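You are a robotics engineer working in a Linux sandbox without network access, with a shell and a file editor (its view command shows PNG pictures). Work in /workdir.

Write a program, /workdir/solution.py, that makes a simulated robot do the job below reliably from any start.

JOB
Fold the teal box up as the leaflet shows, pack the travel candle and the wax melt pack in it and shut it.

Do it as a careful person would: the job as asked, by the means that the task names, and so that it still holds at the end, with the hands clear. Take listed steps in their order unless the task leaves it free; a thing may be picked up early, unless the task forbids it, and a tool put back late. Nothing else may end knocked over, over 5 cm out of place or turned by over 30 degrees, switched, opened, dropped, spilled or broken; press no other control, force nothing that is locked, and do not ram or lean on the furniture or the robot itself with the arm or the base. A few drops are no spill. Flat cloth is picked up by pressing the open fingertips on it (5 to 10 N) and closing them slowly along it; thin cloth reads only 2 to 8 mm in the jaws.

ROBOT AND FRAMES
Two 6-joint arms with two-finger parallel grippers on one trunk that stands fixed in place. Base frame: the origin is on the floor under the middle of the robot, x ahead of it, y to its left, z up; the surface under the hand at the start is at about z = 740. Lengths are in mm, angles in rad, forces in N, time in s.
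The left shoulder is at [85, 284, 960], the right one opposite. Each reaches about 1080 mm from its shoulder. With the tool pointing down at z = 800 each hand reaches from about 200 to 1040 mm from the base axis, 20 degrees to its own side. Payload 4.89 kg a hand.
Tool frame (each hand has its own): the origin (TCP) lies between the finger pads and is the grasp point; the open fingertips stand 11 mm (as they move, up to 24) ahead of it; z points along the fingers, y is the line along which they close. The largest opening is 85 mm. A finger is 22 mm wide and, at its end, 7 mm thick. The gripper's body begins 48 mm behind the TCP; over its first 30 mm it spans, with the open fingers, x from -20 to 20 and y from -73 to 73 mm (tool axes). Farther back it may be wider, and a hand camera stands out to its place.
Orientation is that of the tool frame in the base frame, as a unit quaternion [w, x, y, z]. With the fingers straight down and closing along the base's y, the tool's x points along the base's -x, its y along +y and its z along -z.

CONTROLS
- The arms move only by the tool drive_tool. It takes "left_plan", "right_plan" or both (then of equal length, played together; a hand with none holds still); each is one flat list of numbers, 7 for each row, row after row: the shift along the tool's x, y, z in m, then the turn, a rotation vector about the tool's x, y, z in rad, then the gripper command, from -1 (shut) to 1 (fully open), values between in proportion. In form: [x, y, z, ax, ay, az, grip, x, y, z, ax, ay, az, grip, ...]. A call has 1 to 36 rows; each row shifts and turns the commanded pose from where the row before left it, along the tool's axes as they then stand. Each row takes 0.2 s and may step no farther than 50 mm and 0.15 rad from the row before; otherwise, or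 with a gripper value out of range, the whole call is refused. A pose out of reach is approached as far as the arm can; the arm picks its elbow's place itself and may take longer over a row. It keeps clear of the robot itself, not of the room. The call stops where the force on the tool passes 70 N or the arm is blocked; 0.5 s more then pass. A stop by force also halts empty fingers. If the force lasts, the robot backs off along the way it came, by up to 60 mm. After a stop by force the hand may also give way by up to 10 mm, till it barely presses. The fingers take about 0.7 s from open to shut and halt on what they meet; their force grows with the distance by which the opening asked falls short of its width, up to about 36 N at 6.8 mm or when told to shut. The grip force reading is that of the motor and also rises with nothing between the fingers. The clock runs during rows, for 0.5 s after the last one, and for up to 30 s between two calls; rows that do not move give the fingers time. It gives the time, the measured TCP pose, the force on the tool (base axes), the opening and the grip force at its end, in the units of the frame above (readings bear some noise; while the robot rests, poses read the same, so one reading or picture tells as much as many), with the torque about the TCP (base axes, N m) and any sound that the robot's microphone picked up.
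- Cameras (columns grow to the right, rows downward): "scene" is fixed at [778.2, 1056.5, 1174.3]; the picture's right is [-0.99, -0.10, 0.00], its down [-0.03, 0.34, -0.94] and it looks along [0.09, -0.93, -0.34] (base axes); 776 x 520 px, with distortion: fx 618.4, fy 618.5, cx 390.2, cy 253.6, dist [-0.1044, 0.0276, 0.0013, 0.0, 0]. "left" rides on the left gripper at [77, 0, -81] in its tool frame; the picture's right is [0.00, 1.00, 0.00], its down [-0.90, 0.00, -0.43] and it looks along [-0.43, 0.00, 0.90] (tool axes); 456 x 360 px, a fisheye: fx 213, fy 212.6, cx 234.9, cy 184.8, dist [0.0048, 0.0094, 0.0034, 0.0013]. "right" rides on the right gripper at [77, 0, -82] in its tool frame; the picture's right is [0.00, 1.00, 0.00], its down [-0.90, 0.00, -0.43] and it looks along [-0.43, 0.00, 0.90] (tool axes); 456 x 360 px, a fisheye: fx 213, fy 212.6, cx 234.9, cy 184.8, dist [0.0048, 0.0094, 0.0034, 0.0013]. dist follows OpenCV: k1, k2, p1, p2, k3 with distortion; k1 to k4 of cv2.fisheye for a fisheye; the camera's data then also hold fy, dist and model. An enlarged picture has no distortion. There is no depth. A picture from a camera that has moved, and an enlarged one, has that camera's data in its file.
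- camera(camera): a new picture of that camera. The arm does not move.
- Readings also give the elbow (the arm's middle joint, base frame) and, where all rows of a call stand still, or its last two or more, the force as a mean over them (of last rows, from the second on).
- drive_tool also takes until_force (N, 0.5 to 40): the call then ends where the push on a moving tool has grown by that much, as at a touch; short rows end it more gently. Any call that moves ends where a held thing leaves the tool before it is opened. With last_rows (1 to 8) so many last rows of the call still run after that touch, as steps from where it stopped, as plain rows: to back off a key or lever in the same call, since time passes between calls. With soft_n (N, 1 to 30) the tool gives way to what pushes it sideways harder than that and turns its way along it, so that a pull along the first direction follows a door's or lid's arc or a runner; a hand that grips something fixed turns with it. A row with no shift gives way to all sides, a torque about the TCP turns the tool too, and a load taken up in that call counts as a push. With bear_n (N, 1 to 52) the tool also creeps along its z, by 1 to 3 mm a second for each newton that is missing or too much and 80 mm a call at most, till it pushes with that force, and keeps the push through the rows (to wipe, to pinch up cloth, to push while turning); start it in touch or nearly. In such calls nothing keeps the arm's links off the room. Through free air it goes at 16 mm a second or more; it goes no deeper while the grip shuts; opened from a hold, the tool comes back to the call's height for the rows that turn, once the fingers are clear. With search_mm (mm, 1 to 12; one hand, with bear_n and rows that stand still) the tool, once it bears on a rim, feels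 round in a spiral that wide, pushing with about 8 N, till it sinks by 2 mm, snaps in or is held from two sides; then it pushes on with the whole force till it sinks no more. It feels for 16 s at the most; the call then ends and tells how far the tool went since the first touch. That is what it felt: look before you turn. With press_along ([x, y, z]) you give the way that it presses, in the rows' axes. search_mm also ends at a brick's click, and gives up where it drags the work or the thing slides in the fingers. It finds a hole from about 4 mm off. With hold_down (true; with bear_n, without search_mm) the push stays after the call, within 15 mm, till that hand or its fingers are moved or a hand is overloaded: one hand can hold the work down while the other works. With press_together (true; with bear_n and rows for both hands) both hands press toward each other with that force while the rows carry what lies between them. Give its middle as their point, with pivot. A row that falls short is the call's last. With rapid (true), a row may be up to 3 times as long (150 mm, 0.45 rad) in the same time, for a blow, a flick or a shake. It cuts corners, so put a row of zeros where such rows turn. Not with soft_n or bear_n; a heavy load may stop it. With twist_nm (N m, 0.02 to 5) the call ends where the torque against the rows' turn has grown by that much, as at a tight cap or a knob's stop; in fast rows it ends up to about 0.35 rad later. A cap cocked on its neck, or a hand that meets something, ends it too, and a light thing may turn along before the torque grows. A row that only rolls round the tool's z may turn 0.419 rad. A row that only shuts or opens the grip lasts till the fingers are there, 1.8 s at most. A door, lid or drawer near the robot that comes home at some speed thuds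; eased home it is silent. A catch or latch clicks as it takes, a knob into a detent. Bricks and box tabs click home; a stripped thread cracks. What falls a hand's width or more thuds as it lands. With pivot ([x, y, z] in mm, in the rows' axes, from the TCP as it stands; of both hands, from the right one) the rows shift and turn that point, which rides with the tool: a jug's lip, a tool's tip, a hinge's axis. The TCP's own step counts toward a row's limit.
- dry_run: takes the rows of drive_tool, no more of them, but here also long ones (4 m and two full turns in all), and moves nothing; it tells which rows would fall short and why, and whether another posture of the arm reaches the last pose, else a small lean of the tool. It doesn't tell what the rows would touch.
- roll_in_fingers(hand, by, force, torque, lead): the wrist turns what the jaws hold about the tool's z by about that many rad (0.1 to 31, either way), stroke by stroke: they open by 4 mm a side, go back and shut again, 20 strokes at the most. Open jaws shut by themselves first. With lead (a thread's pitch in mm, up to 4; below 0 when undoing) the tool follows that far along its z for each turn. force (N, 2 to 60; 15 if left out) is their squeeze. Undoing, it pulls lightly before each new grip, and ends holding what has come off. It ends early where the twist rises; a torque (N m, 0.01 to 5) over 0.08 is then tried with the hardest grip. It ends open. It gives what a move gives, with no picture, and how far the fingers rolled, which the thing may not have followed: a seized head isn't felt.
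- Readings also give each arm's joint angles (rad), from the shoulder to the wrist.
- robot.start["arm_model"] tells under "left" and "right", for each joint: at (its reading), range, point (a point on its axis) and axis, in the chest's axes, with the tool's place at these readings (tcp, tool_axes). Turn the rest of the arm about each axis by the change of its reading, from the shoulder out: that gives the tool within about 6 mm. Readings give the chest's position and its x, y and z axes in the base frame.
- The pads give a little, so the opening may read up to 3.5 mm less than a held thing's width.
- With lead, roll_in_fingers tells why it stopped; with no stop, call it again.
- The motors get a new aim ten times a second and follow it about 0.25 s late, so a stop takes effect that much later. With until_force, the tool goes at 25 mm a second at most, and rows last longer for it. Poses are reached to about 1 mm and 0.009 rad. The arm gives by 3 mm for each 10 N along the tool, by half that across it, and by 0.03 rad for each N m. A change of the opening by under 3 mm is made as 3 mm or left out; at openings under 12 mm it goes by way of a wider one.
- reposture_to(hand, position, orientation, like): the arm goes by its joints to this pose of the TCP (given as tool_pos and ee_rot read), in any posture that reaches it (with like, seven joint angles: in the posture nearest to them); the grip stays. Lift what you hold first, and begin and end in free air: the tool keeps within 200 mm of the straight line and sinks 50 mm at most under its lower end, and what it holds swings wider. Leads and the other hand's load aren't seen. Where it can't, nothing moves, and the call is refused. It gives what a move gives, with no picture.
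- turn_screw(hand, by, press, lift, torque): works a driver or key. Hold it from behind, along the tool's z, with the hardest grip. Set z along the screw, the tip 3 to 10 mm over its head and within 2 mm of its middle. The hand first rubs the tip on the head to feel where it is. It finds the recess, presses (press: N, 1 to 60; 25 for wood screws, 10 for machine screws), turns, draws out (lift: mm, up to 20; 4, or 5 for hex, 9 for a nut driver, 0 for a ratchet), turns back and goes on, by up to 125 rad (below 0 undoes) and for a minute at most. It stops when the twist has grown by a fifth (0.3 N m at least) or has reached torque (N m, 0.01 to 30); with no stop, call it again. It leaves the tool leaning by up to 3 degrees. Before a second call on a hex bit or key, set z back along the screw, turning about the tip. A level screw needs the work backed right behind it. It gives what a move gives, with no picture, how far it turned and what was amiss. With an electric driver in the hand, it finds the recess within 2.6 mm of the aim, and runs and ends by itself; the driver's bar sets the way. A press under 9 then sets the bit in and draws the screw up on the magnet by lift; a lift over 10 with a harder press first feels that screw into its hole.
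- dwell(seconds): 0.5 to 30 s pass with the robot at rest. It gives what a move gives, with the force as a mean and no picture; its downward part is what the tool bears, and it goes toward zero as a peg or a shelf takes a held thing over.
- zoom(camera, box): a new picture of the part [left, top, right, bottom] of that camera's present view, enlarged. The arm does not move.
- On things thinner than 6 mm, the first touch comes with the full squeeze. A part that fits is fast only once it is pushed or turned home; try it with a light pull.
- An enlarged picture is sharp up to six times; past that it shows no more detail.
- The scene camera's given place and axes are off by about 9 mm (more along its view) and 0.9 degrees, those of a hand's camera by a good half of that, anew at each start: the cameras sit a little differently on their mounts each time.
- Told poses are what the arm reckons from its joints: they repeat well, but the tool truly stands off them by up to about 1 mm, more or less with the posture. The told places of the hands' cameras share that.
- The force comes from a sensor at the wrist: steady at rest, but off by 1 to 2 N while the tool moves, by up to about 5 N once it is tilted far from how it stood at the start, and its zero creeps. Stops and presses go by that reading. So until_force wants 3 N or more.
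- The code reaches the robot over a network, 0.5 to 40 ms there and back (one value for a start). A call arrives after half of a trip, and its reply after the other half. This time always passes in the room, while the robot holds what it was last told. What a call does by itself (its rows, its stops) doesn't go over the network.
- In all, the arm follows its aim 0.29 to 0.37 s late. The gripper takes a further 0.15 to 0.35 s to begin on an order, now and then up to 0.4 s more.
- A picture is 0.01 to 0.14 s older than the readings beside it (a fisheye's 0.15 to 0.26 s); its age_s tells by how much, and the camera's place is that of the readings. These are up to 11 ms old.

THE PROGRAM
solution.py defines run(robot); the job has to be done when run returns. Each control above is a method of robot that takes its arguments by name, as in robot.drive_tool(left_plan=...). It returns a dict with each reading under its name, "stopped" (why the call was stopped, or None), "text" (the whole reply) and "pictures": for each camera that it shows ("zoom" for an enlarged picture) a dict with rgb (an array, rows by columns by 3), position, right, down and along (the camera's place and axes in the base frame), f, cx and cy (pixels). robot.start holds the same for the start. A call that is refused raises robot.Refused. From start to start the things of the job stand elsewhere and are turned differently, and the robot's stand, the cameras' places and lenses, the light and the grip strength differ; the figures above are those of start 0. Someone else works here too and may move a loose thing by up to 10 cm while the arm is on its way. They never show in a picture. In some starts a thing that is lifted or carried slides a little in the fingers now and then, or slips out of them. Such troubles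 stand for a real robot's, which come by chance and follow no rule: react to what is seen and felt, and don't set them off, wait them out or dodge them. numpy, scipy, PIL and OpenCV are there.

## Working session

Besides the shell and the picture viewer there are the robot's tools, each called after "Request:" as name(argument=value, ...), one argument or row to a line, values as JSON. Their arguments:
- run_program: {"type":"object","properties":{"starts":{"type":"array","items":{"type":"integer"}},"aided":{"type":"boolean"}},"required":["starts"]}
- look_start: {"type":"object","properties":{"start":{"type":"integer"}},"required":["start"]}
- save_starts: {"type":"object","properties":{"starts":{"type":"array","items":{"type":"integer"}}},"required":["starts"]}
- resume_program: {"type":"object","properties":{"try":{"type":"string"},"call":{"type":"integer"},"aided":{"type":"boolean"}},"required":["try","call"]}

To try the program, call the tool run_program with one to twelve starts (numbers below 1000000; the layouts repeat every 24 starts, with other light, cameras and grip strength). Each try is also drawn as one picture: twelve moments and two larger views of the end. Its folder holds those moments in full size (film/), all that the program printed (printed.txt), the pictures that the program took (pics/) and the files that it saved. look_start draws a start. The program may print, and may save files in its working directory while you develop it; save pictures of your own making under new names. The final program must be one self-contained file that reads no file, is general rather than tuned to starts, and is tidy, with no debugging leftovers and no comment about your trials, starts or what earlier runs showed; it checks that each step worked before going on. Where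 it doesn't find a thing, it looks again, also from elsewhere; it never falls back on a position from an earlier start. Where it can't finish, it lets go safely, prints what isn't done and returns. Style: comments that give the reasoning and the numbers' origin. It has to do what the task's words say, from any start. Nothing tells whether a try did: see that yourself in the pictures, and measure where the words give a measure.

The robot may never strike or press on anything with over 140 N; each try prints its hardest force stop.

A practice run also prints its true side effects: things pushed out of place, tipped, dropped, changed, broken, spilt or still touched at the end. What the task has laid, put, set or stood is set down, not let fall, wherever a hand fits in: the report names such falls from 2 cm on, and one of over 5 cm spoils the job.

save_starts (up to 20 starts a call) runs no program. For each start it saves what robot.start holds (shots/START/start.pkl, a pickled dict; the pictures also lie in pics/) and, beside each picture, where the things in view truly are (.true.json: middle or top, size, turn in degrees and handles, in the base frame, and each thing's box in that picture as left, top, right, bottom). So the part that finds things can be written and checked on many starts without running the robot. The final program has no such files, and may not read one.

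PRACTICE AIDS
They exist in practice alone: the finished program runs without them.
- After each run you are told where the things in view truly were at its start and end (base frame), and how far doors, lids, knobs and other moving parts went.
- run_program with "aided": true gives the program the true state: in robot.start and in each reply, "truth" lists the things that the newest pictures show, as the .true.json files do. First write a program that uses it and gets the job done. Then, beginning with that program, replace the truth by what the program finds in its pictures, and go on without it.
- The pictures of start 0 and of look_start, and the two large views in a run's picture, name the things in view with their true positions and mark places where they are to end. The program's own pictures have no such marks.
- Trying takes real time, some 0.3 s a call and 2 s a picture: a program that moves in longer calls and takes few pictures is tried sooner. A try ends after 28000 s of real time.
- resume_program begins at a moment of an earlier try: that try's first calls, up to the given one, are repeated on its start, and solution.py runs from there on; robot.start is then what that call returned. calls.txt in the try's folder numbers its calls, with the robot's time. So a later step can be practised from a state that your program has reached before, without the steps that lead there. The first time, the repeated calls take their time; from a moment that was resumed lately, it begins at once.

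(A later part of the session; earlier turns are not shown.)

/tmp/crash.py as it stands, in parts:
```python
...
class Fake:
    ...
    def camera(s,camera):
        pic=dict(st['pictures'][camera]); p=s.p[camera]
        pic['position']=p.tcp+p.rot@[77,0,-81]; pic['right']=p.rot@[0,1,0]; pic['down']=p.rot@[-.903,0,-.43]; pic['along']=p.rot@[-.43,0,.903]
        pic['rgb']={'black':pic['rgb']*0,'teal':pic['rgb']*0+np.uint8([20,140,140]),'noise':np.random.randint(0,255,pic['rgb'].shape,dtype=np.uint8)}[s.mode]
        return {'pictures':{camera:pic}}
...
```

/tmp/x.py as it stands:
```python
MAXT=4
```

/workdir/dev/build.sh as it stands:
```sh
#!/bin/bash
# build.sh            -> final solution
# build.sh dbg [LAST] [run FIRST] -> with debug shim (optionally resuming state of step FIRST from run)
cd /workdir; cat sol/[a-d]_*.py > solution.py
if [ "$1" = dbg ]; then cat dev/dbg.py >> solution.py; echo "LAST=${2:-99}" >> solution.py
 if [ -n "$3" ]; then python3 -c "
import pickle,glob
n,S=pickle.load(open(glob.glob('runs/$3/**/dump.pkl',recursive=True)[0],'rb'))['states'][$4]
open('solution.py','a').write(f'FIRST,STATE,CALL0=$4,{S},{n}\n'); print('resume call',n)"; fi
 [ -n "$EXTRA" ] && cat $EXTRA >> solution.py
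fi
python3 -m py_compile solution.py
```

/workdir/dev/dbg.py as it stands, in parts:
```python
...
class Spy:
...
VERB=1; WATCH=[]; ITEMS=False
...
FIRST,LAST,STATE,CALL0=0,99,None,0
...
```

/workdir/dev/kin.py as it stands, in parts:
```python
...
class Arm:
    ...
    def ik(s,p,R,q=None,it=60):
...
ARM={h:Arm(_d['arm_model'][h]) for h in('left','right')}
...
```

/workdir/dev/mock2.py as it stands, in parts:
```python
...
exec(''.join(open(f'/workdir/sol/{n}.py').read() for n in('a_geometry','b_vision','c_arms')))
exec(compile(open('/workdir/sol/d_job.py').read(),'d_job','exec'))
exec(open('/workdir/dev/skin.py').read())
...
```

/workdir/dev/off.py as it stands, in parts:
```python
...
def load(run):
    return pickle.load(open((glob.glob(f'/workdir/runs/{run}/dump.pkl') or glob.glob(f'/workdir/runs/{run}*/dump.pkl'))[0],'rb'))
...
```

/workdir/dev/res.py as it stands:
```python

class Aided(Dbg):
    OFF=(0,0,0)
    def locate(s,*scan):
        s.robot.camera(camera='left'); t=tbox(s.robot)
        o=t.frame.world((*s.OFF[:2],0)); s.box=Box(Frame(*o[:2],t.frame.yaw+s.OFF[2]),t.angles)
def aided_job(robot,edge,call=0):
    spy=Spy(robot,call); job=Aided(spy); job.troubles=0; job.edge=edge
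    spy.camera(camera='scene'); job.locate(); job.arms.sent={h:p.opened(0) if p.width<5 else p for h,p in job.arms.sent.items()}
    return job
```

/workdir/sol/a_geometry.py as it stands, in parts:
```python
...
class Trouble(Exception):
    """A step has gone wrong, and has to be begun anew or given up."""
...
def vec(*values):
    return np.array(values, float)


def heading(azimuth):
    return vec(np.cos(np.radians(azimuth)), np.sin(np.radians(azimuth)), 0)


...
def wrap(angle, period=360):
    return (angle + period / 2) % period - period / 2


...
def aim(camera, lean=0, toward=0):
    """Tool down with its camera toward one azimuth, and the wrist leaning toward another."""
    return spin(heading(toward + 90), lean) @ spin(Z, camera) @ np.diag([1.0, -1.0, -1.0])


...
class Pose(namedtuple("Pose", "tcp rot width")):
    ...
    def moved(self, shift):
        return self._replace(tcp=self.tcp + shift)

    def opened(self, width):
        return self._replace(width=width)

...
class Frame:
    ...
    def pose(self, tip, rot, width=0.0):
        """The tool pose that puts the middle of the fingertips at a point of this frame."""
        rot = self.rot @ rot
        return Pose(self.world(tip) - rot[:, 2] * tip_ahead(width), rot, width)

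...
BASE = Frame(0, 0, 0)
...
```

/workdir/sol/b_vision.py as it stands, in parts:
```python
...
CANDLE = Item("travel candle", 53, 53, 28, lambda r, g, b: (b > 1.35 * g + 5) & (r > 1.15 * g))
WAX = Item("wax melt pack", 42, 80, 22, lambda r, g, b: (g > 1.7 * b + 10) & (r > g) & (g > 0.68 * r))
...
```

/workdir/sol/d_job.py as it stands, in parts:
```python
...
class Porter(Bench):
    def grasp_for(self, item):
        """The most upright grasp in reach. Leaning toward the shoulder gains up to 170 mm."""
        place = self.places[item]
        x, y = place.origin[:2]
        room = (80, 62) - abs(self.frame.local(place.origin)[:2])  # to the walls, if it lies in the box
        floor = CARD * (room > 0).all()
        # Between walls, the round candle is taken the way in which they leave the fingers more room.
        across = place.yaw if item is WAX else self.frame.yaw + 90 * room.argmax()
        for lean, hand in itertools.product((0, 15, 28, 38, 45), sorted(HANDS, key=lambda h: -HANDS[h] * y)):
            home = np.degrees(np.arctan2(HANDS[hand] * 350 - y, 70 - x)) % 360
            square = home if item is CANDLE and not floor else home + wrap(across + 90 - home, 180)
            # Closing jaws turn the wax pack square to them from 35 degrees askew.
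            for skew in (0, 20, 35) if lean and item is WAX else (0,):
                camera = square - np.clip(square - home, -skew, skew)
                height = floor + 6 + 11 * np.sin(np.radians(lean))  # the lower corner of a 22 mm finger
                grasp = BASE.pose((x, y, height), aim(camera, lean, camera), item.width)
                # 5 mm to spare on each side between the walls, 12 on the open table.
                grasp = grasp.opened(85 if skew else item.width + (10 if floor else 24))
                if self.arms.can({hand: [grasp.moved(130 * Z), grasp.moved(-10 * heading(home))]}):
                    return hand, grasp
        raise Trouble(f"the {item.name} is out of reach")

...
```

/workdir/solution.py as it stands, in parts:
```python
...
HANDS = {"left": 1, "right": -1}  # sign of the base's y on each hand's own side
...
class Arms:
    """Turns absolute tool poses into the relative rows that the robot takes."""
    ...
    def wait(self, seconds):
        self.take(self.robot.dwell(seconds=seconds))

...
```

View /workdir/runs/060_start128/film.png

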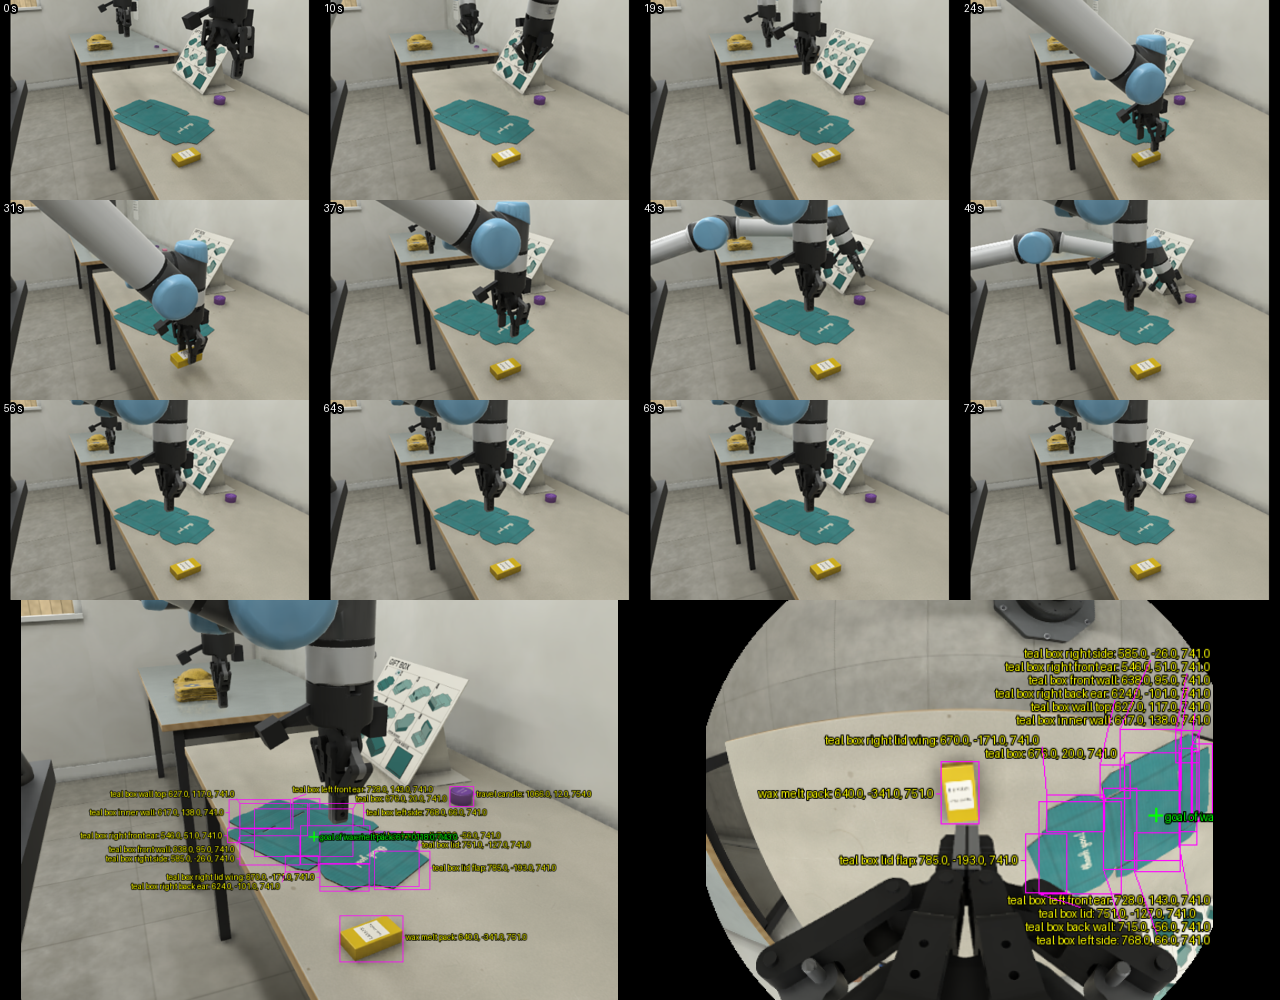

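```bash
cd /workdir; cat sol/b_vision.py
```

```text
# ---------------------------------------------------------------- pictures

def gripper_hulls(width):
    """Convex pieces that enclose a gripper, in its tool frame: fingers and links, then wrist and camera.

    The sizes are those of the robot's description and of its pictures, rounded up.
    """
    def block(*levels):
        return np.array([(x, y, z) for z, xs, ys in levels
                         for x in np.linspace(*xs, 4) for y in np.linspace(*ys, 4)])

    tip, hulls = tip_ahead(width), []
    for side in (-1, 1):
        pad, back = side * (width / 2 - 1), side * (width / 2 + 17)
        hulls.append(block((tip + 1, (-12, 12), (pad, back - side * 7)), (tip - 14, (-12, 12), (pad, back)),
                           (tip - 45, (-13, 13), (pad, back))))
        hulls.append(block((tip - 36, (-21, 21), (pad, back + side * 6)), (-55, (-21, 21), (0, side * 75)),
                           (-85, (-40, 40), (0, side * 75))))
    return hulls, [block((-50, (-40, 40), (-45, 45)), (-300, (-66, 50), (-60, 60))),
                   block((-65, (60, 100), (-25, 25)), (-130, (30, 100), (-25, 25)))]


class View:
    """A hand camera's picture, with the error of that camera's mount taken out."""

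    def __init__(self, picture, hand, poses, mount):
        self.hand, self.rgb = hand, picture["rgb"].astype(np.float32)
        self.told = vec(*picture["position"]), np.array([picture[k] for k in ("right", "down", "along")]).T
        self.focal, self.centre = vec(picture["f"], picture["fy"]), vec(picture["cx"], picture["cy"])
        self.bend = np.r_[picture["dist"][::-1], 1]
        self.remount(mount)
        # Green exceeds red by a third of their sum or more on the teal print, in light and shade,
        # and not at all on the table, the floor, the robot and the board's brown cut edges.
        red, green = np.moveaxis(cv2.GaussianBlur(self.rgb, (0, 0), 0.6)[..., :2], -1, 0)
        self.excess = green - red
        self.teal = np.clip((self.excess / (green + red + 8) - 0.07) / 0.2, 0, 1)
        self.clear = self.unhidden(poses)

    def remount(self, mount):
        """`mount` is the camera's shift (mm) and turn (degrees) in its own told axes."""
        position, axes = self.told
        self.position, self.axes = position + axes @ mount[:3], axes @ spin(mount[3:], 1)

    def unhidden(self, poses):
        """1 within the lens's round field where no gripper is in the way, else 0."""
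        clear = np.zeros(self.teal.shape, np.uint8)
        cv2.circle(clear, tuple(int(c) for c in self.centre), int(1.04 * self.focal[0]), 1, -1)
        for hand, pose in poses.items():
            fingers, rest = gripper_hulls(pose.width)
            for hull in fingers + ([] if hand == self.hand else rest):
                points = hull @ pose.rot.T + pose.tcp
                points = points[(points - self.position) @ self.axes[:, 2] > 0]
                if len(points):
                    cv2.fillConvexPoly(clear, cv2.convexHull(self.pixels(points).astype(np.int32)), 0)
        # The margin covers a mount that is still uncorrected: 5 mm at the fingers' 110 mm.
        return cv2.erode(clear, np.ones((11, 11), np.uint8), borderValue=0).astype(np.float32)

    def pixels(self, points):
        """OpenCV's fisheye model, cut off at 1.5 rad from the axis, well outside the lens's field."""
        p = (points - self.position) @ self.axes
        radius = np.maximum(np.hypot(p[..., 0], p[..., 1]), 1e-9)
        theta = np.minimum(np.arctan2(radius, p[..., 2]), 1.5)
        scale = theta * np.polyval(self.bend, theta ** 2) / radius
        return p[..., :2] * scale[..., None] * self.focal + self.centre

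    def rays(self, pixels):
        p = (pixels - self.centre) / self.focal
        radius = np.maximum(np.hypot(p[:, 0], p[:, 1]), 1e-9)
        ticks = np.linspace(0, 1.5, 150)
        theta = np.interp(radius, ticks * np.polyval(self.bend, ticks ** 2), ticks)
        return np.c_[p * (np.sin(theta) / radius)[:, None], np.cos(theta)] @ self.axes.T


def sample(image, pixels):
    """An image's values at a table of pixel positions; 0 outside it."""
    return cv2.remap(image, pixels.astype(np.float32), None, cv2.INTER_LINEAR)


def from_above(view, xs, ys, height):
    """The colours on a level grid (x down the rows), and where they can be trusted."""
    x, y = np.meshgrid(xs, ys, indexing="ij")
    pixels = view.pixels(np.dstack([x, y, np.full_like(x, TABLE + height)]))
    return sample(view.rgb, pixels), sample(view.clear, pixels) > 0.99


def find_table_edge(views):
    """The x of the table's near edge, which runs along y: a step from grey floor to warm wood."""
    xs, scores = np.arange(400.0, 720.0), []  # where an edge leaves the arms room to work at it
    for view in views:
        rgb, clear = from_above(view, xs, np.arange(-500.0, 500.0, 4), 0)
        # Dark things and the teal card are left out; the median along y drops what else lies there.
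        plain = clear & (rgb.min(-1) > 70) & (rgb[..., 0] > 0.85 * rgb[..., 1])
        shade = np.log(rgb + 5)
        steps = np.ma.array(shade[10:] - shade[:-10], mask=np.dstack([~(plain[10:] & plain[:-10])] * 3))
        step = np.ma.median(steps, axis=1).filled(0)
        score = abs(step.mean(1)) + 3 * (step[:, 0] - step[:, 2])
        scores.append(cv2.GaussianBlur(score[:, None], (0, 0), 2)[:, 0])
    # Lines on the floor shift from view to view; only the edge is a step in all of them.
    return xs[5 + np.min(scores, axis=0).argmax()]


# ---------------------------------------------------------------- the candle and the wax melts

# Sizes measured in pictures. The candle is purple and the wax pack yellow; ratios of the colour
# channels tell them from wood, card and robot whatever the brightness.
Item = namedtuple("Item", "name width length height coloured")
CANDLE = Item("travel candle", 53, 53, 28, lambda r, g, b: (b > 1.35 * g + 5) & (r > 1.15 * g))
WAX = Item("wax melt pack", 42, 80, 22, lambda r, g, b: (g > 1.7 * b + 10) & (r > g) & (g > 0.68 * r))


def find_item(item, views):
    """The item's frame (x across its width) from the view that shows it best, or None."""
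    cell, found = 1.5, []
    xs, ys = np.arange(430.0, 1200.0, cell), np.arange(-650.0, 650.0, cell)  # all that the arms reach
    for view in views:
        # The lit top shows the colour best, and only a strip of the shaded flank adds to it.
        rgb, clear = from_above(view, xs, ys, 0.8 * item.height)
        mask = (item.coloured(*np.moveaxis(rgb, -1, 0)) & clear).astype(np.uint8)
        mask = cv2.morphologyEx(mask, cv2.MORPH_OPEN, np.ones((3, 3), np.uint8))
        # The wax pack's white label, 40 mm long, may cut its yellow in two.
        groups = cv2.connectedComponentsWithStats(cv2.dilate(mask, np.ones((31, 31), np.uint8)))
        for label in np.flatnonzero(groups[2][1:, cv2.CC_STAT_AREA] > 2000) + 1:
            cells = np.argwhere((groups[1] == label) & (mask > 0))
            middle, size, yaw = cv2.minAreaRect((cells * cell + (xs[0], ys[0])).astype(np.float32))
            slant = np.linalg.norm(middle - view.position[:2]) / (view.position[2] - TABLE)
            # A finger may hide 22 mm of it; blur and, at a slant, its flank add to it.
            over = np.sort(size) - (item.width, item.length)
            if over.min() < -22 or over.max() > 12 + item.height * slant or len(cells) < 300:
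                continue
            # A patch that runs up to a hidden part may be cut short, and ranks behind whole ones.
            around = np.clip(cells[::5, None] + [(4, 4), (4, -4), (-4, 4), (-4, -4)], 0, np.subtract(mask.shape, 1))
            cut = not clear[around[..., 0], around[..., 1]].all()
            found.append((slant + 2 * cut, Frame(*middle, yaw + 90 * (size[0] > size[1]))))
    return min(found, key=lambda f: f[0])[1] if found else None


# ---------------------------------------------------------------- fitting the box to pictures

def make_rims(spacing=5.0):
    """Points along both faces' outlines: their panels, flat places, tangents and outward normals."""
    rims = []
    for index, name in enumerate(NAMES):
        for a, b, normal in edges_of(name):
            count = int(np.linalg.norm(b - a) / spacing)
            for share, z in itertools.product((np.arange(count) + 0.5) / max(count, 1), (0, CARD)):
                rims.append((index, *(a + share * (b - a)), z, -normal[1], normal[0], 0, *normal, 0))
    rims = np.array(rims)
    return rims[:, 0].astype(int), rims[:, 1:4], rims[:, 4:7], rims[:, 7:]


def make_slabs():
    """Each panel as half spaces (normal, offset), and whether that face is printed or a cut edge."""
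    slabs = []
    for name, panel in PANELS.items():
        creases = [p for n, p in PANELS.items() if name in (n, p.parent) and p.parent and "tab" not in n]
        faces = [(0, 0, 1, CARD, 1), (0, 0, -1, 0, 1)]
        for a, b, normal in edges_of(name):
            creased = any(abs((end - p.crease[:2]) @ p.outward[:2]).max() < 1.5
                          for p in creases for end in [np.array([a, b])])
            faces.append((*normal, 0, normal @ a, creased))
        slabs.append(faces + faces[:1] * (9 - len(faces)))
    slabs = np.array(slabs, float)
    return slabs[..., :3], slabs[..., 3], slabs[..., 4] > 0


RIM_PANEL, RIM_POINT, RIM_ALONG, RIM_OUT = make_rims()
SLAB_NORMAL, SLAB_OFFSET, SLAB_PRINTED = make_slabs()


def placed_in_base(box):
    """The panels' rotations and shifts into the base frame, as two arrays."""
    placed = fold_up(box.angles)
    return (box.frame.rot @ np.array([placed[name][0] for name in NAMES]),
            box.frame.world([placed[name][1] for name in NAMES]))


def rim_points(placed, rims, offset=0):
    panel = RIM_PANEL[rims]
    return np.einsum("nij,nj->ni", placed[0][panel], RIM_POINT[rims] + offset) + placed[1][panel]


def shows_print(placed, view, pixels):
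    """Whether the ray of each pixel first meets a printed face of the model."""
    normals = np.einsum("pij,pkj->pki", placed[0], SLAB_NORMAL)
    room = SLAB_OFFSET - np.einsum("pki,pi->pk", normals, view.position - placed[1])
    rate = np.tensordot(view.rays(pixels), normals, (1, 2)) + 1e-12
    distance = room / rate
    entries = np.where(rate < 0, distance, 0)
    entry = entries.max(2)
    entry[entry >= np.where(rate > 0, distance, np.inf).min(2)] = np.inf
    rays, first = np.arange(len(pixels)), entry.argmin(1)
    return np.isfinite(entry[rays, first]) & SLAB_PRINTED[first, entries[rays, first].argmax(1)]


def visible_rims(box, view, names=NAMES):
    """The rim points at which this view should show teal ending, their pixels and outward normals."""
    placed = placed_in_base(box)
    rims = np.flatnonzero(np.isin(RIM_PANEL, [NAMES.index(name) for name in names]))
    pixels, along, out = (view.pixels(rim_points(placed, rims, d)) for d in (0, RIM_ALONG[rims], RIM_OUT[rims]))
    normals = (along - pixels)[:, ::-1] * (1, -1)
    normals *= (np.sign((normals * (out - pixels)).sum(1)) / np.linalg.norm(normals, axis=1))[:, None]
    keep = np.flatnonzero(sample(view.clear, pixels[None])[0] > 0.99)
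    # The change must lie at this very rim, and be wide enough on both sides to show.
    for offset in (0.2, -0.2, 1.2, -1.5):
        keep = keep[shows_print(placed, view, pixels[keep] + offset * normals[keep]) == (offset < 0)]
    return rims[keep], pixels[keep], normals[keep]


def profiles(image, pixels, normals, offsets):
    """An image's values along short lines across the rims."""
    if not len(pixels):
        return np.zeros((0, len(offsets)))
    return sample(image, pixels[:, None] + np.asarray(offsets)[:, None] * normals[:, None])


def support(box, views, names=NAMES):
    """For each rim point that should show, how plainly teal ends there (0 to 1)."""
    drops = [profiles(view.teal, *visible_rims(box, view, names)[1:], [-2.5, -1.5, 0.7, 1.5]) for view in views]
    drops = np.concatenate(drops)
    return np.clip(drops[:, :2].max(1) - drops[:, 2:].min(1), 0, 1)


def match_rims(box, view, reach):
    """The visible rims that have an end of teal within `reach` pixels, and where that is."""
    rims, pixels, normals = visible_rims(box, view)
    offsets = np.arange(-reach - 2, reach + 2.1, 0.5)
    teal, excess, clear = (profiles(im, pixels, normals, offsets) for im in (view.teal, view.excess, view.clear))
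    drop = (teal[:, :-8] - np.minimum(teal[:, 6:-2], teal[:, 8:])) * clear[:, 4:-4]
    slope = np.maximum(excess[:, 3:-5] - excess[:, 5:-3], 0)
    nearness = 1 - 0.5 * abs(offsets[4:-4]) / reach
    best = ((drop > 0.4) * slope * nearness).argmax(1)
    # The excess of green mixes linearly across a blurred edge, so its slope is centred on it.
    weight = slope ** 2 * (abs(np.arange(slope.shape[1]) - best[:, None]) <= 3) + 1e-9
    found = pixels + normals * (weight @ offsets[4:-4] / weight.sum(1))[:, None]
    good = drop[np.arange(len(rims)), best] > 0.4
    return rims[good], found[good], normals[good]


def fit_box(box, views, hinges=(), mounts=None, reaches=(7, 4, 2.5)):
    """Move the model, turn the named hinges and, if given, correct the mounts, to match the rims.

    Rims are matched anew for each of the `reaches` (pixels), which narrow down to the blur's width.
    """
    hands = list(mounts or ())
    start = np.r_[box.frame.origin[:2], box.frame.yaw, [box.angles[name] for name in hinges],
                  np.ravel([mounts[hand] for hand in hands])]
    # What the pictures leave open stays near its start: these are the errors to be expected.
    spread = np.r_[15, 15, 8, [8] * len(hinges), ([5] * 3 + [0.6] * 3) * len(hands)]

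    def apply(values):
        for hand, mount in zip(hands, values[3 + len(hinges):].reshape(-1, 6)):
            mounts[hand] = mount
        for view in views if hands else ():
            view.remount(mounts[view.hand])
        return Box(Frame(*values[:3]), {**box.angles, **dict(zip(hinges, values[3:]))})

    def misfit(values, matches, scale):
        placed = placed_in_base(apply(values))
        gaps = np.concatenate([((view.pixels(rim_points(placed, rims)) - found) * normals).sum(1)
                               for view, (rims, found, normals) in zip(views, matches)])
        # A gap well over `scale` pixels is a false match, and pulls less the wider it is.
        return np.r_[gaps / (1 + (gaps / scale) ** 2) ** 0.375, (values - start) / spread]

    values = start
    for reach in reaches:
        matches = [match_rims(apply(values), view, reach) for view in views]
        values = least_squares(misfit, values, args=(matches, reach / 3), x_scale=spread, max_nfev=12,
                               bounds=(start - 3 * spread, start + 3 * spread)).x
    return apply(values)


def search_box(box, views, span, turn):
    """The pose, within +-span mm and +-turn degrees, with teal inside its outline and none outside."""
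    placed, rims = placed_in_base(box), np.arange(0, len(RIM_PANEL), 7)
    probes = []
    for view in views:
        inner, outer = (rim_points(placed, rims, d * RIM_OUT[rims]) for d in (-8, 8))
        rim = ~shows_print(placed, view, view.pixels(outer)) & shows_print(placed, view, view.pixels(inner))
        points = box.frame.local(np.r_[inner[rim], outer[rim]]) - BALANCE
        # What is hidden or beyond the picture speaks neither for a pose nor against it.
        probes.append((view, points.T, np.repeat([1, -1], rim.sum()), (view.teal - 0.5) * view.clear))

    def scores(poses):
        cos, sin = np.cos(np.radians(poses[:, 2:])), np.sin(np.radians(poses[:, 2:]))
        total = np.zeros(len(poses))
        for view, (x, y, z), sign, evidence in probes:
            world = [poses[:, :1] + cos * x - sin * y, poses[:, 1:2] + sin * x + cos * y, TABLE + z + 0 * cos]
            total += sample(evidence, view.pixels(np.dstack(world))) @ sign if len(sign) else 0
        return total

    def grid(*counts):
        return np.array(list(itertools.product(*(range(-n, n + 1) for n in counts))))

    step = vec(20, 20, 10)  # half the width of the narrow panels, and a turn that moves them as far
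    poses = vec(*box.frame.world(BALANCE)[:2], box.frame.yaw) + step * grid(span // 20, span // 20, turn // 10)
    # Many poses stay in the race at first, as the blank turned end for end fits nearly as well.
    for kept in (100, 40, 10, 3):
        best = poses[np.argsort(-np.concatenate([scores(part) for part in np.array_split(poses, 16)]))[:kept]]
        step = step / 2
        poses = np.unique((best[:, None] + step * grid(1, 1, 1)).reshape(-1, 3), axis=0)
    x, y, yaw = poses[scores(poses).argmax()]
    return Box(Frame.through(BALANCE, vec(x, y, 0), yaw), box.angles)


def scan_hinge(box, views, name):
    """The box with a hinge at the angle at which the model covers the teal best."""
    # The lid makes up for a wrong angle of the back wall, so the two are scanned together, more coarsely.
    names = [name, "lid"] if name == "back wall" else [name]
    # A crease springs back from flat on itself to under 112 degrees; only the ears get bent backward.
    ticks = np.arange(-56 if "ear" in name else -8, 113, 4.0 * len(names))
    guesses = [Box(box.frame, {**box.angles, **dict(zip(names, angles))})
               for angles in itertools.product(ticks, repeat=len(names))]
    placed, scores = [placed_in_base(guess) for guess in guesses], np.zeros(len(guesses))
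    rims = np.flatnonzero(np.isin(RIM_PANEL, [NAMES.index(n) for n in carried_by(name)]))
    swept, spacing = np.concatenate([rim_points(p, rims) for p in placed]), 2 * len(names) ** 1.5
    for view in views:
        pixels = np.unique(np.round(view.pixels(swept) / spacing), axis=0) * spacing
        evidence = sample((view.teal - 0.5) * view.clear, pixels[None])[0]
        scores += [shows_print(p, view, pixels) @ evidence for p in placed]
    return guesses[scores.argmax()]
```

```bash
cd /workdir; cat > /tmp/reach.py <<'EOF'
import sys; sys.path.insert(0,'/workdir/dev')
import kin
exec(open('/workdir/sol/a_geometry.py').read())
A=kin.ARM['left']; print(np.round(A.rng,2), np.round(A.at,2))
def ok(p,q):
    return A.ik(p.tcp,p.rot,q,it=200)
for y in (0,100):
  for cam in (0,180,90,-90):
    out=[]
    for lean in (28,38,45,55,62,70,80):
        row=[]
        for up in (0,60,130):
            q=None; best=0
            # roll gradually
            for r in np.linspace(0,cam,7):
                p=BASE.pose((700,300,100),aim(180+r),53); q,_=ok(p,q)
            for x in range(760,1250,5):
                home=np.degrees(np.arctan2(350-y,70-x))%360
                p=BASE.pose((x,y,6+11*np.sin(np.radians(lean))+up),aim(home+cam,lean,home),53)
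                q2,g=ok(p,q)
                if not g: break
                q=q2; best=x
            row.append(best)
        out.append(f'{lean}:{row}')
    print(y,cam,' '.join(out))
EOF
python3 /tmp/reach.py
```

```text
[[-2.97  2.97]
 [-1.66  1.95]
 [ 0.03  2.86]
 [-1.15  4.76]
 [-2.97  2.97]
 [-3.05  3.05]] [-0.18 -0.04  1.86  1.82  1.57 -0.18]
0 0 28:[1005, 1005, 1000] 38:[1035, 1040, 1035] 45:[1050, 1055, 1055] 55:[1060, 1070, 1075] 62:[1060, 1070, 1080] 70:[1055, 1070, 1080] 80:[1035, 1050, 1065]
0 180 28:[840, 840, 840] 38:[800, 800, 800] 45:[760, 760, 760] 55:[0, 0, 0] 62:[0, 0, 0] 70:[0, 0, 0] 80:[0, 0, 0]
0 90 28:[1005, 1005, 1000] 38:[1035, 1040, 1035] 45:[1050, 1055, 1055] 55:[1060, 1070, 1075] 62:[1060, 1070, 1080] 70:[1055, 1070, 1080] 80:[1035, 1050, 1065]
0 -90 28:[1005, 1005, 1000] 38:[1035, 1040, 1035] 45:[1050, 1055, 1055] 55:[1060, 1070, 1075] 62:[1060, 1075, 1080] 70:[1055, 1070, 1080] 80:[1035, 1050, 1065]
100 0 28:[1045, 1045, 1040] 38:[1075, 1075, 1075] 45:[1085, 1090, 1090] 55:[1095, 1105, 1110] 62:[1100, 1110, 1115] 70:[1090, 1105, 1115] 80:[1070, 1090, 1105]
100 180 28:[845, 845, 845] 38:[810, 810, 810] 45:[770, 770, 770] 55:[0, 0, 0] 62:[0, 0, 0] 70:[0, 0, 0] 80:[0, 0, 0]
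100 90 28:[1045, 1045, 1040] 38:[1075, 1075, 1070] 45:[1085, 1090, 1090] 55:[1095, 1105, 1110] 62:[1100, 1110, 1115] 70:[1090, 1105, 1115] 80:[1070, 1090, 1105]
100 -90 28:[1045, 1045, 1040] 38:[1075, 1075, 1075] 45:[1085, 1090, 1090] 55:[1095, 1105, 1110] 62:[1100, 1110, 1115] 70:[1090, 1105, 1115] 80:[1070, 1090, 1105]
```

```bash
cd /workdir; cat > /tmp/far0.py <<'EOF'
def run(robot):
    globals().update(VERB=3,ITEMS=True)
    spy=Spy(robot,0); 
    def show():
        spy.camera(camera='scene'); t=spy.T['travel candle']; print(t['centre'],t['yaw'],t['tilt'])
    show(); arms=Arms(spy)
    for h in HANDS: print(h,np.round(arms.sent[h].tip),np.round(arms.sent[h].rot[:,2],2),arms.sent[h].width)
    spy.camera(camera='left'); spy.camera(camera='right')
    arms.wait(1); show()
EOF
cat sol/[a-d]_*.py dev/dbg.py dev/res.py /tmp/far0.py > solution.py; python3 -m py_compile solution.py
```

```text
(no output)
```

Request:
resume_program(
  try="060_start128",
  call=34,
  aided=true,
)

```text
start 128: the program ran to its end; ended at 46 s after 5 calls; force stops 0; side effects: none; picture: runs/070_start128/film.png
truly, at the start (base frame, mm): teal box middle [676.0, 20.0, 741.0], turned -153.0 degrees; travel candle middle [1004.0, 14.0, 754.0], turned 24.0 degrees; teal box inside top [677.0, 18.0, 743.0], turned -153.0 degrees; wax melt pack middle [667.0, -294.0, 751.0], turned 96.0 degrees; teal box inner wall middle [617.0, 138.0, 741.0], turned to 0.0 degrees (shut 90.0, open 0.0); teal box wall top middle [627.0, 117.0, 741.0], turned to -0.0 degrees (shut 90.0, open 0.0); teal box front wall middle [638.0, 95.0, 741.0], turned to -0.0 degrees (shut 90.0, open 0.0); teal box left front ear middle [728.0, 143.0, 741.0], turned to -0.0 degrees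 (shut 90.0, open 0.0); teal box right front ear middle [546.0, 51.0, 741.0], turned to -0.0 degrees (shut 90.0, open 0.0); teal box left side middle [768.0, 66.0, 741.0], turned to 0.0 degrees (shut 90.0, open 0.0); teal box right side middle [585.0, -26.0, 741.0], turned to 0.0 degrees (shut 90.0, open 0.0); teal box right lid wing middle [670.0, -171.0, 741.0], turned to 0.0 degrees (shut 90.0, open 0.0); teal box lid flap middle [785.0, -193.0, 741.0], turned to 0.0 degrees (shut 90.0, open 0.0); teal box back wall middle [715.0, -56.0, 741.0], turned to -0.0 degrees (shut 90.0, open 0.0); teal box left back ear middle [805.0, -9.0, 741.0], turned to 0.0 degrees (shut 90.0, open 0.0); teal box right back ear middle [624.0, -101.0, 741.0], turned to 0.0 degrees (shut 90.0, open 0.0)
truly, at the end (base frame, mm): teal box middle [676.0, 20.0, 741.0], turned -153.0 degrees; travel candle middle [1066.0, 12.0, 754.0], turned 22.0 degrees; teal box inside top [677.0, 18.0, 743.0], turned -153.0 degrees; wax melt pack middle [640.0, -341.0, 751.0], turned 96.0 degrees; teal box left back ear middle [805.0, -9.0, 741.0], turned to 0.0 degrees (shut 90.0, open 0.0); teal box left lid wing middle [834.0, -87.0, 741.0], turned to 0.0 degrees (shut 90.0, open 0.0); teal box left side middle [768.0, 66.0, 741.0], turned to 0.0 degrees (shut 90.0, open 0.0); teal box right lid wing middle [670.0, -171.0, 741.0], turned to 0.0 degrees (shut 90.0, open 0.0); teal box lid middle [751.0, -127.0, 741.0], turned to -0.0 degrees (shut 90.0, open 0.0); teal box back wall middle [715.0, -56.0, 741.0], turned to -0.0 degrees (shut 90.0, open 0.0); teal box left front ear middle [728.0, 143.0, 741.0], turned to -0.0 degrees (shut 90.0, open 0.0); teal box lid flap middle [785.0, -193.0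, 741.0], turned to 0.0 degrees (shut 90.0, open 0.0); leaflet middle [1091.0, 321.0, 873.0], turned -94.0 degrees; teal box right back ear middle [624.0, -101.0, 741.0], turned to 0.0 degrees (shut 90.0, open 0.0); teal box front wall middle [638.0, 95.0, 741.0], turned to -0.0 degrees (shut 90.0, open 0.0); teal box right side middle [585.0, -26.0, 741.0], turned to 0.0 degrees (shut 90.0, open 0.0)
truly, parts that move: teal box inner wall turns from 90 (shut) to 0 (open) degrees: 0 at the start, 0 to 0 on the way, 0 at the end; teal box wall top turns from 90 (shut) to 0 (open) degrees: -0 at the start, -0 to -0 on the way, -0 at the end; teal box front wall turns from 90 (shut) to 0 (open) degrees: -0 at the start, -0 to -0 on the way, -0 at the end; teal box left front ear turns from 90 (shut) to 0 (open) degrees: -0 at the start, -0 to -0 on the way, -0 at the end; teal box right front ear turns from 90 (shut) to 0 (open) degrees: -0 at the start, -0 to -0 on the way, -0 at the end; teal box left side turns from 90 (shut) to 0 (open) degrees: 0 at the start, 0 to 0 on the way, 0 at the end; teal box right side turns from 90 (shut) to 0 (open) degrees: 0 at the start, 0 to 0 on the way, 0 at the end; teal box right lid wing turns from 90 (shut) to 0 (open) degrees: 0 at the start, 0 to 0 on the way, 0 at the end
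[1062.0, 13.0, 754.0] 22.0 0
left [998.  14. 802.] [ 0.44 -0.16 -0.88] 77.6
right [ 590. -330.  940.] [ 0.  0. -1.] 0.0
   c4 t46 L(-284,151,62)w78 F(-1,-0,2) R(235,273,200)w0 F(0,-0,-0) box(676,20,-153) t(-344,184,14) w(196,305,11) ff0,28
[1066.0, 12.0, 754.0] 22.0 0
```

Request:
resume_program(
  try="060_start128",
  call=35,
  aided=true,
)

```text
start 128: the program ran to its end; ended at 49 s after 5 calls; force stops 0; side effects: none; picture: runs/071_start128/film.png
truly, at the start (base frame, mm): teal box middle [676.0, 20.0, 741.0], turned -153.0 degrees; travel candle middle [1004.0, 14.0, 754.0], turned 24.0 degrees; teal box inside top [677.0, 18.0, 743.0], turned -153.0 degrees; wax melt pack middle [667.0, -294.0, 751.0], turned 96.0 degrees; teal box inner wall middle [617.0, 138.0, 741.0], turned to 0.0 degrees (shut 90.0, open 0.0); teal box wall top middle [627.0, 117.0, 741.0], turned to -0.0 degrees (shut 90.0, open 0.0); teal box front wall middle [638.0, 95.0, 741.0], turned to -0.0 degrees (shut 90.0, open 0.0); teal box left front ear middle [728.0, 143.0, 741.0], turned to -0.0 degrees (shut 90.0, open 0.0); teal box right front ear middle [546.0, 51.0, 741.0], turned to -0.0 degrees (shut 90.0, open 0.0); teal box left side middle [768.0, 66.0, 741.0], turned to 0.0 degrees (shut 90.0, open 0.0); teal box right side middle [585.0, -26.0, 741.0], turned to 0.0 degrees (shut 90.0, open 0.0); teal box right lid wing middle [670.0, -171.0, 741.0], turned to 0.0 degrees (shut 90.0, open 0.0); teal box lid flap middle [785.0, -193.0, 741.0], turned to 0.0 degrees (shut 90.0, open 0.0); teal box back wall middle [715.0, -56.0, 741.0], turned to -0.0 degrees (shut 90.0, open 0.0); teal box left back ear middle [805.0, -9.0, 741.0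], turned to 0.0 degrees (shut 90.0, open 0.0); teal box right back ear middle [624.0, -101.0, 741.0], turned to 0.0 degrees (shut 90.0, open 0.0)
truly, at the end (base frame, mm): teal box middle [676.0, 20.0, 741.0], turned -153.0 degrees; travel candle middle [1066.0, 12.0, 754.0], turned 22.0 degrees; teal box inside top [677.0, 18.0, 743.0], turned -153.0 degrees; wax melt pack middle [640.0, -341.0, 751.0], turned 96.0 degrees; teal box left back ear middle [805.0, -9.0, 741.0], turned to 0.0 degrees (shut 90.0, open 0.0); teal box left lid wing middle [834.0, -87.0, 741.0], turned to 0.0 degrees (shut 90.0, open 0.0); teal box left side middle [768.0, 66.0, 741.0], turned to 0.0 degrees (shut 90.0, open 0.0); teal box lid middle [751.0, -127.0, 741.0], turned to -0.0 degrees (shut 90.0, open 0.0); teal box right lid wing middle [670.0, -171.0, 741.0], turned to 0.0 degrees (shut 90.0, open 0.0); teal box back wall middle [715.0, -56.0, 741.0], turned to -0.0 degrees (shut 90.0, open 0.0); teal box left front ear middle [728.0, 143.0, 741.0], turned to -0.0 degrees (shut 90.0, open 0.0); teal box lid flap middle [785.0, -193.0, 741.0], turned to 0.0 degrees (shut 90.0, open 0.0); teal box right back ear middle [624.0, -101.0, 741.0], turned to 0.0 degrees (shut 90.0, open 0.0); leaflet middle [1091.0, 321.0, 873.0], turned -94.0 degrees; teal box front wall middle [638.0, 95.0, 741.0], turned to -0.0 degrees (shut 90.0, open 0.0); teal box right side middle [585.0, -26.0, 741.0], turned to 0.0 degrees (shut 90.0, open 0.0)
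truly, parts that move: teal box inner wall turns from 90 (shut) to 0 (open) degrees: 0 at the start, 0 to 0 on the way, 0 at the end; teal box wall top turns from 90 (shut) to 0 (open) degrees: -0 at the start, -0 to -0 on the way, -0 at the end; teal box front wall turns from 90 (shut) to 0 (open) degrees: -0 at the start, -0 to -0 on the way, -0 at the end; teal box left front ear turns from 90 (shut) to 0 (open) degrees: -0 at the start, -0 to -0 on the way, -0 at the end; teal box right front ear turns from 90 (shut) to 0 (open) degrees: -0 at the start, -0 to -0 on the way, -0 at the end; teal box left side turns from 90 (shut) to 0 (open) degrees: 0 at the start, 0 to 0 on the way, 0 at the end; teal box right side turns from 90 (shut) to 0 (open) degrees: 0 at the start, 0 to 0 on the way, 0 at the end; teal box right lid wing turns from 90 (shut) to 0 (open) degrees: 0 at the start, 0 to 0 on the way, 0 at the end
[1066.0, 12.0, 754.0] 22.0 0
left [997.  14. 757.] [ 0.44 -0.16 -0.88] 77.6
right [ 590. -330.  940.] [ 0.  0. -1.] 0.0
   c4 t49 L(-283,151,17)w78 F(-0,0,2) R(235,273,200)w0 F(0,-1,-1) box(676,20,-153) t(-344,184,14) w(196,305,11) ff0,28
[1066.0, 12.0, 754.0] 22.0 0
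```

```bash
cd /workdir; cat > /tmp/reach2.py <<'EOF'
import sys,json,glob; sys.path.insert(0,'/workdir/dev')
import kin
exec(open('/workdir/sol/a_geometry.py').read())
from multiprocessing import Pool
Q={h:kin.ARM[h].ik(*BASE.pose((800,s*200,100),aim(180,20,180),53)[:2])[0] for h,s in HANDS.items()}
def can(h,ps):
    q=Q[h]
    for p in ps:
        q,g=kin.ARM[h].ik(p.tcp,p.rot,q,it=120)
        if not g: return False
    return True
def grasp(x,y,yaw,wax,opts):
    for (lean,short,spare),hand in itertools.product(opts,sorted(HANDS,key=lambda h:-HANDS[h]*y)):
        home=np.degrees(np.arctan2(HANDS[hand]*350-y,70-x))%360
        square=home if not wax else home+wrap(yaw+90-home,180)
        for skew in (35,) if wax else (0,):
            camera=square-np.clip(square-home,-skew,skew)
            g=BASE.pose((x,y,6+11*np.sin(np.radians(lean))),aim(camera,lean,camera),42 if wax else 53).opened(85 if wax else 77).moved(short*heading(square))
            if can(hand,[g.moved(130*Z),g.moved(-spare*heading(home))]): return True
    return False
def job(a):
    n,name,x,y,yaw=a; wax=name[0]=='w'; r=np.random.default_rng(n); c=np.zeros(3)
    for k in range(24):
        d=r.uniform(50,100)*heading(15*k); X_,Y_=x+d[0],y+d[1]
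        if X_<950: continue
        for i,o in enumerate(([(38,0,10),(45,0,10)],[(45,14,0)],[(45,28 if wax else 20,0)])):
            if grasp(X_,Y_,yaw,wax,o): break
            c[i]+=1/24
    return n,name,x,y,yaw,np.round(c,2)
A=[]
for n in range(24):
    T={}
    for f in glob.glob(f'/workdir/shots/{n}/pics/*.true.json'):
        d=json.load(open(f))
        for t in (d if isinstance(d,list) else d.get('things',[])): T[t['name']]=t
    for k in('travel candle','wax melt pack'): A.append((n,k,*T[k]['centre'][:2],T[k]['yaw']))
R=Pool(4).map(job,A)
for r in R:
    if r[-1].any(): print(r)
print(sum(r[-1] for r in R)/48)
EOF
time python3 /tmp/reach2.py
```

```text
(1, 'wax melt pack', 1036.0, 7.0, -150.0, array([0.46, 0.38, 0.25]))
(6, 'wax melt pack', 963.0, -33.0, -175.0, array([0.12, 0.04, 0.  ]))
(7, 'wax melt pack', 1033.0, -80.0, 89.0, array([0.33, 0.12, 0.12]))
(8, 'travel candle', 1004.0, 14.0, 24.0, array([0.21, 0.04, 0.04]))
(10, 'wax melt pack', 955.0, 26.0, -57.0, array([0.08, 0.  , 0.  ]))
(12, 'wax melt pack', 990.0, -10.0, 146.0, array([0.29, 0.04, 0.04]))
(13, 'travel candle', 1005.0, 93.0, 119.0, array([0.21, 0.04, 0.  ]))
(13, 'wax melt pack', 1002.0, -79.0, 88.0, array([0.12, 0.04, 0.  ]))
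[0.03791667 0.01458333 0.009375  ]
real	0m3.022s
user	0m5.648s
sys	0m0.087s
```

```bash
cd /workdir; python3 - <<'EOF'
s=open('sol/d_job.py').read()
old=s[s.index('        for lean, hand in itertools.product((0, 15, 28, 38, 45)'):s.index('        raise Trouble(f"the {item.name} is out of reach")')]
new='''        # At a lean of 45 degrees the camera is just over the table. Beyond that the item is taken short
        # of its middle: the pads' front corners, 8 mm ahead, still get at the candle's widest part.
        reaches = [(lean, 0) for lean in (0, 15, 28, 38, 45)] + [(45, item.length * k / 12) for k in (1, 2, 3)]
        for (lean, short), hand in itertools.product(reaches, sorted(HANDS, key=lambda h: -HANDS[h] * y)):
            home = np.degrees(np.arctan2(HANDS[hand] * 350 - y, 70 - x)) % 360
            square = home if item is CANDLE and not floor else home + wrap(across + 90 - home, 180)
            # Closing jaws turn the wax pack square to them from 35 degrees askew.
            for skew in (0, 20, 35) if lean and item is WAX else (0,):
                camera = square - np.clip(square - home, -skew, skew)
                height = floor + 6 + 11 * np.sin(np.radians(lean))  # the lower corner of a 22 mm finger
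                grasp = BASE.pose(vec(x, y, height) + short * heading(square), aim(camera, lean, camera), item.width)
                # 5 mm to spare on each side between the walls, 12 on the open table.
                grasp = grasp.opened(85 if skew else item.width + (10 if floor else 24))
                spare = 1 if short else 10  # reach kept in hand for what the last look changes
                if self.arms.can({hand: [grasp.moved(130 * Z), grasp.moved(-spare * heading(home))]}):
                    return hand, grasp
'''
s=s.replace(old,new)
open('sol/d_job.py','w').write(s)
EOF
cat > /tmp/one.py <<'EOF'
LAST=2
EOF
dev/build.sh dbg 1; awk 'length>120' sol/*.py
```

```text
(no output)
```

Request:
run_program(
  starts=[128],
  aided=true,
)

```text
start 128: the program ran to its end; ended at 84 s after 62 calls; force stops 0; side effects: none; picture: runs/072_start128/film.png
truly, at the start (base frame, mm): teal box middle [676.0, 20.0, 741.0], turned -153.0 degrees; travel candle middle [1004.0, 14.0, 754.0], turned 24.0 degrees; teal box inside top [677.0, 18.0, 743.0], turned -153.0 degrees; wax melt pack middle [667.0, -294.0, 751.0], turned 96.0 degrees; teal box inner wall middle [617.0, 138.0, 741.0], turned to 0.0 degrees (shut 90.0, open 0.0); teal box wall top middle [627.0, 117.0, 741.0], turned to -0.0 degrees (shut 90.0, open 0.0); teal box front wall middle [638.0, 95.0, 741.0], turned to -0.0 degrees (shut 90.0, open 0.0); teal box left front ear middle [728.0, 143.0, 741.0], turned to -0.0 degrees (shut 90.0, open 0.0); teal box right front ear middle [546.0, 51.0, 741.0], turned to -0.0 degrees (shut 90.0, open 0.0); teal box left side middle [768.0, 66.0, 741.0], turned to 0.0 degrees (shut 90.0, open 0.0); teal box right side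 middle [585.0, -26.0, 741.0], turned to 0.0 degrees (shut 90.0, open 0.0); teal box right lid wing middle [670.0, -171.0, 741.0], turned to 0.0 degrees (shut 90.0, open 0.0); teal box lid flap middle [785.0, -193.0, 741.0], turned to 0.0 degrees (shut 90.0, open 0.0); teal box back wall middle [715.0, -56.0, 741.0], turned to -0.0 degrees (shut 90.0, open 0.0); teal box left back ear middle [805.0, -9.0, 741.0], turned to 0.0 degrees (shut 90.0, open 0.0); teal box right back ear middle [624.0, -101.0, 741.0], turned to 0.0 degrees (shut 90.0, open 0.0)
truly, at the end (base frame, mm): teal box middle [676.0, 20.0, 741.0], turned -153.0 degrees; travel candle middle [642.0, 339.0, 754.0], turned -52.0 degrees; teal box inside top [677.0, 18.0, 743.0], turned -153.0 degrees; wax melt pack middle [639.0, -341.0, 751.0], turned 96.0 degrees; teal box right lid wing middle [670.0, -171.0, 741.0], turned to 0.0 degrees (shut 90.0, open 0.0); teal box inner wall middle [617.0, 138.0, 741.0], turned to 0.0 degrees (shut 90.0, open 0.0); teal box wall top middle [627.0, 117.0, 741.0], turned to -0.0 degrees (shut 90.0, open 0.0); teal box right back ear middle [624.0, -101.0, 741.0], turned to 0.0 degrees (shut 90.0, open 0.0); teal box left front ear middle [728.0, 143.0, 741.0], turned to -0.0 degrees (shut 90.0, open 0.0); teal box lid flap middle [785.0, -193.0, 741.0], turned to 0.0 degrees (shut 90.0, open 0.0); teal box front wall middle [638.0, 95.0, 741.0], turned to -0.0 degrees (shut 90.0, open 0.0); teal box lid middle [751.0, -127.0, 741.0], turned to -0.0 degrees (shut 90.0, open 0.0); teal box right front ear middle [546.0, 51.0, 741.0], turned to -0.0 degrees (shut 90.0, open 0.0); teal box back wall middle [715.0, -56.0, 741.0], turned to -0.0 degrees (shut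 90.0, open 0.0); teal box right side middle [585.0, -26.0, 741.0], turned to 0.0 degrees (shut 90.0, open 0.0); teal box left side middle [768.0, 66.0, 741.0], turned to 0.0 degrees (shut 90.0, open 0.0)
truly, parts that move: teal box inner wall turns from 90 (shut) to 0 (open) degrees: 0 at the start, 0 to 0 on the way, 0 at the end; teal box wall top turns from 90 (shut) to 0 (open) degrees: -0 at the start, -0 to -0 on the way, -0 at the end; teal box front wall turns from 90 (shut) to 0 (open) degrees: -0 at the start, -0 to -0 on the way, -0 at the end; teal box left front ear turns from 90 (shut) to 0 (open) degrees: -0 at the start, -0 to -0 on the way, -0 at the end; teal box right front ear turns from 90 (shut) to 0 (open) degrees: -0 at the start, -0 to -0 on the way, -0 at the end; teal box left side turns from 90 (shut) to 0 (open) degrees: 0 at the start, 0 to 0 on the way, 0 at the end; teal box right side turns from 90 (shut) to 0 (open) degrees: 0 at the start, 0 to 0 on the way, 0 at the end; teal box right lid wing turns from 90 (shut) to 0 (open) degrees: 0 at the start, 0 to 0 on the way, 0 at the end
## 0 find the box and the goods c0 t0 real0
c10 t14 survey edge 530.0 (147,19,-153) err(-0.5,1.0,0.2)
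   mounts {'left': [-5.9, -5.2, 1.8, 0.1, 0.2, 0.3], 'right': [3.0, 6.7, -2.6, -0.1, -0.5, -0.5]}
   c10 items tra[1000.0, 15.0] err[-4.0, 1.0] z14 wax[668.0, -294.0] err[1.0, -0.0],-0 z11
## 1 put the goods aside c10 t14 real17
   c18 picked wax melt pack right w41.6 F13.8 lean0
   c26 items tra[1000.0, 15.0] err[-4.0, 1.0] z14 wax[640.0, -341.0] err[1.0, 0.0],0 z11
   c36 picked travel candle left w52.8 F17.1 lean28
   c38 STOP stopped in row 7 (left hand): the held thing left the tool; the commanded pose is now the measured one
The travel candle slipped out of the fingers
   c44 items tra[965.0, 20.0] err[-4.0, 4.0] z14 wax[640.0, -341.0] err[1.0, 0.0],0 z11
   c54 picked travel candle left w52.5 F16.9 lean28
   c62 items tra[638.0, 338.0] err[-4.0, -1.0] z14 wax[640.0, -341.0] err[1.0, 0.0],0 z11
## done c62 t84 real89
```

```bash
cd /workdir; python3 - <<'EOF'
import pickle,glob
n,S=pickle.load(open(glob.glob('runs/072_start128/**/dump.pkl',recursive=True)[0],'rb'))['states'][2]
S['places']['travel candle']=[1000,15,0]; S['widths']={'left':77,'right':0}
open('/tmp/x.py','w').write(f'FIRST,LAST,STATE,CALL0=1,1,{S},35\nITEMS=True\nLOUD={{1:""}}\nMAXT=5\n')
EOF
EXTRA=/tmp/x.py dev/build.sh dbg 1
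```

```text
(no output)
```

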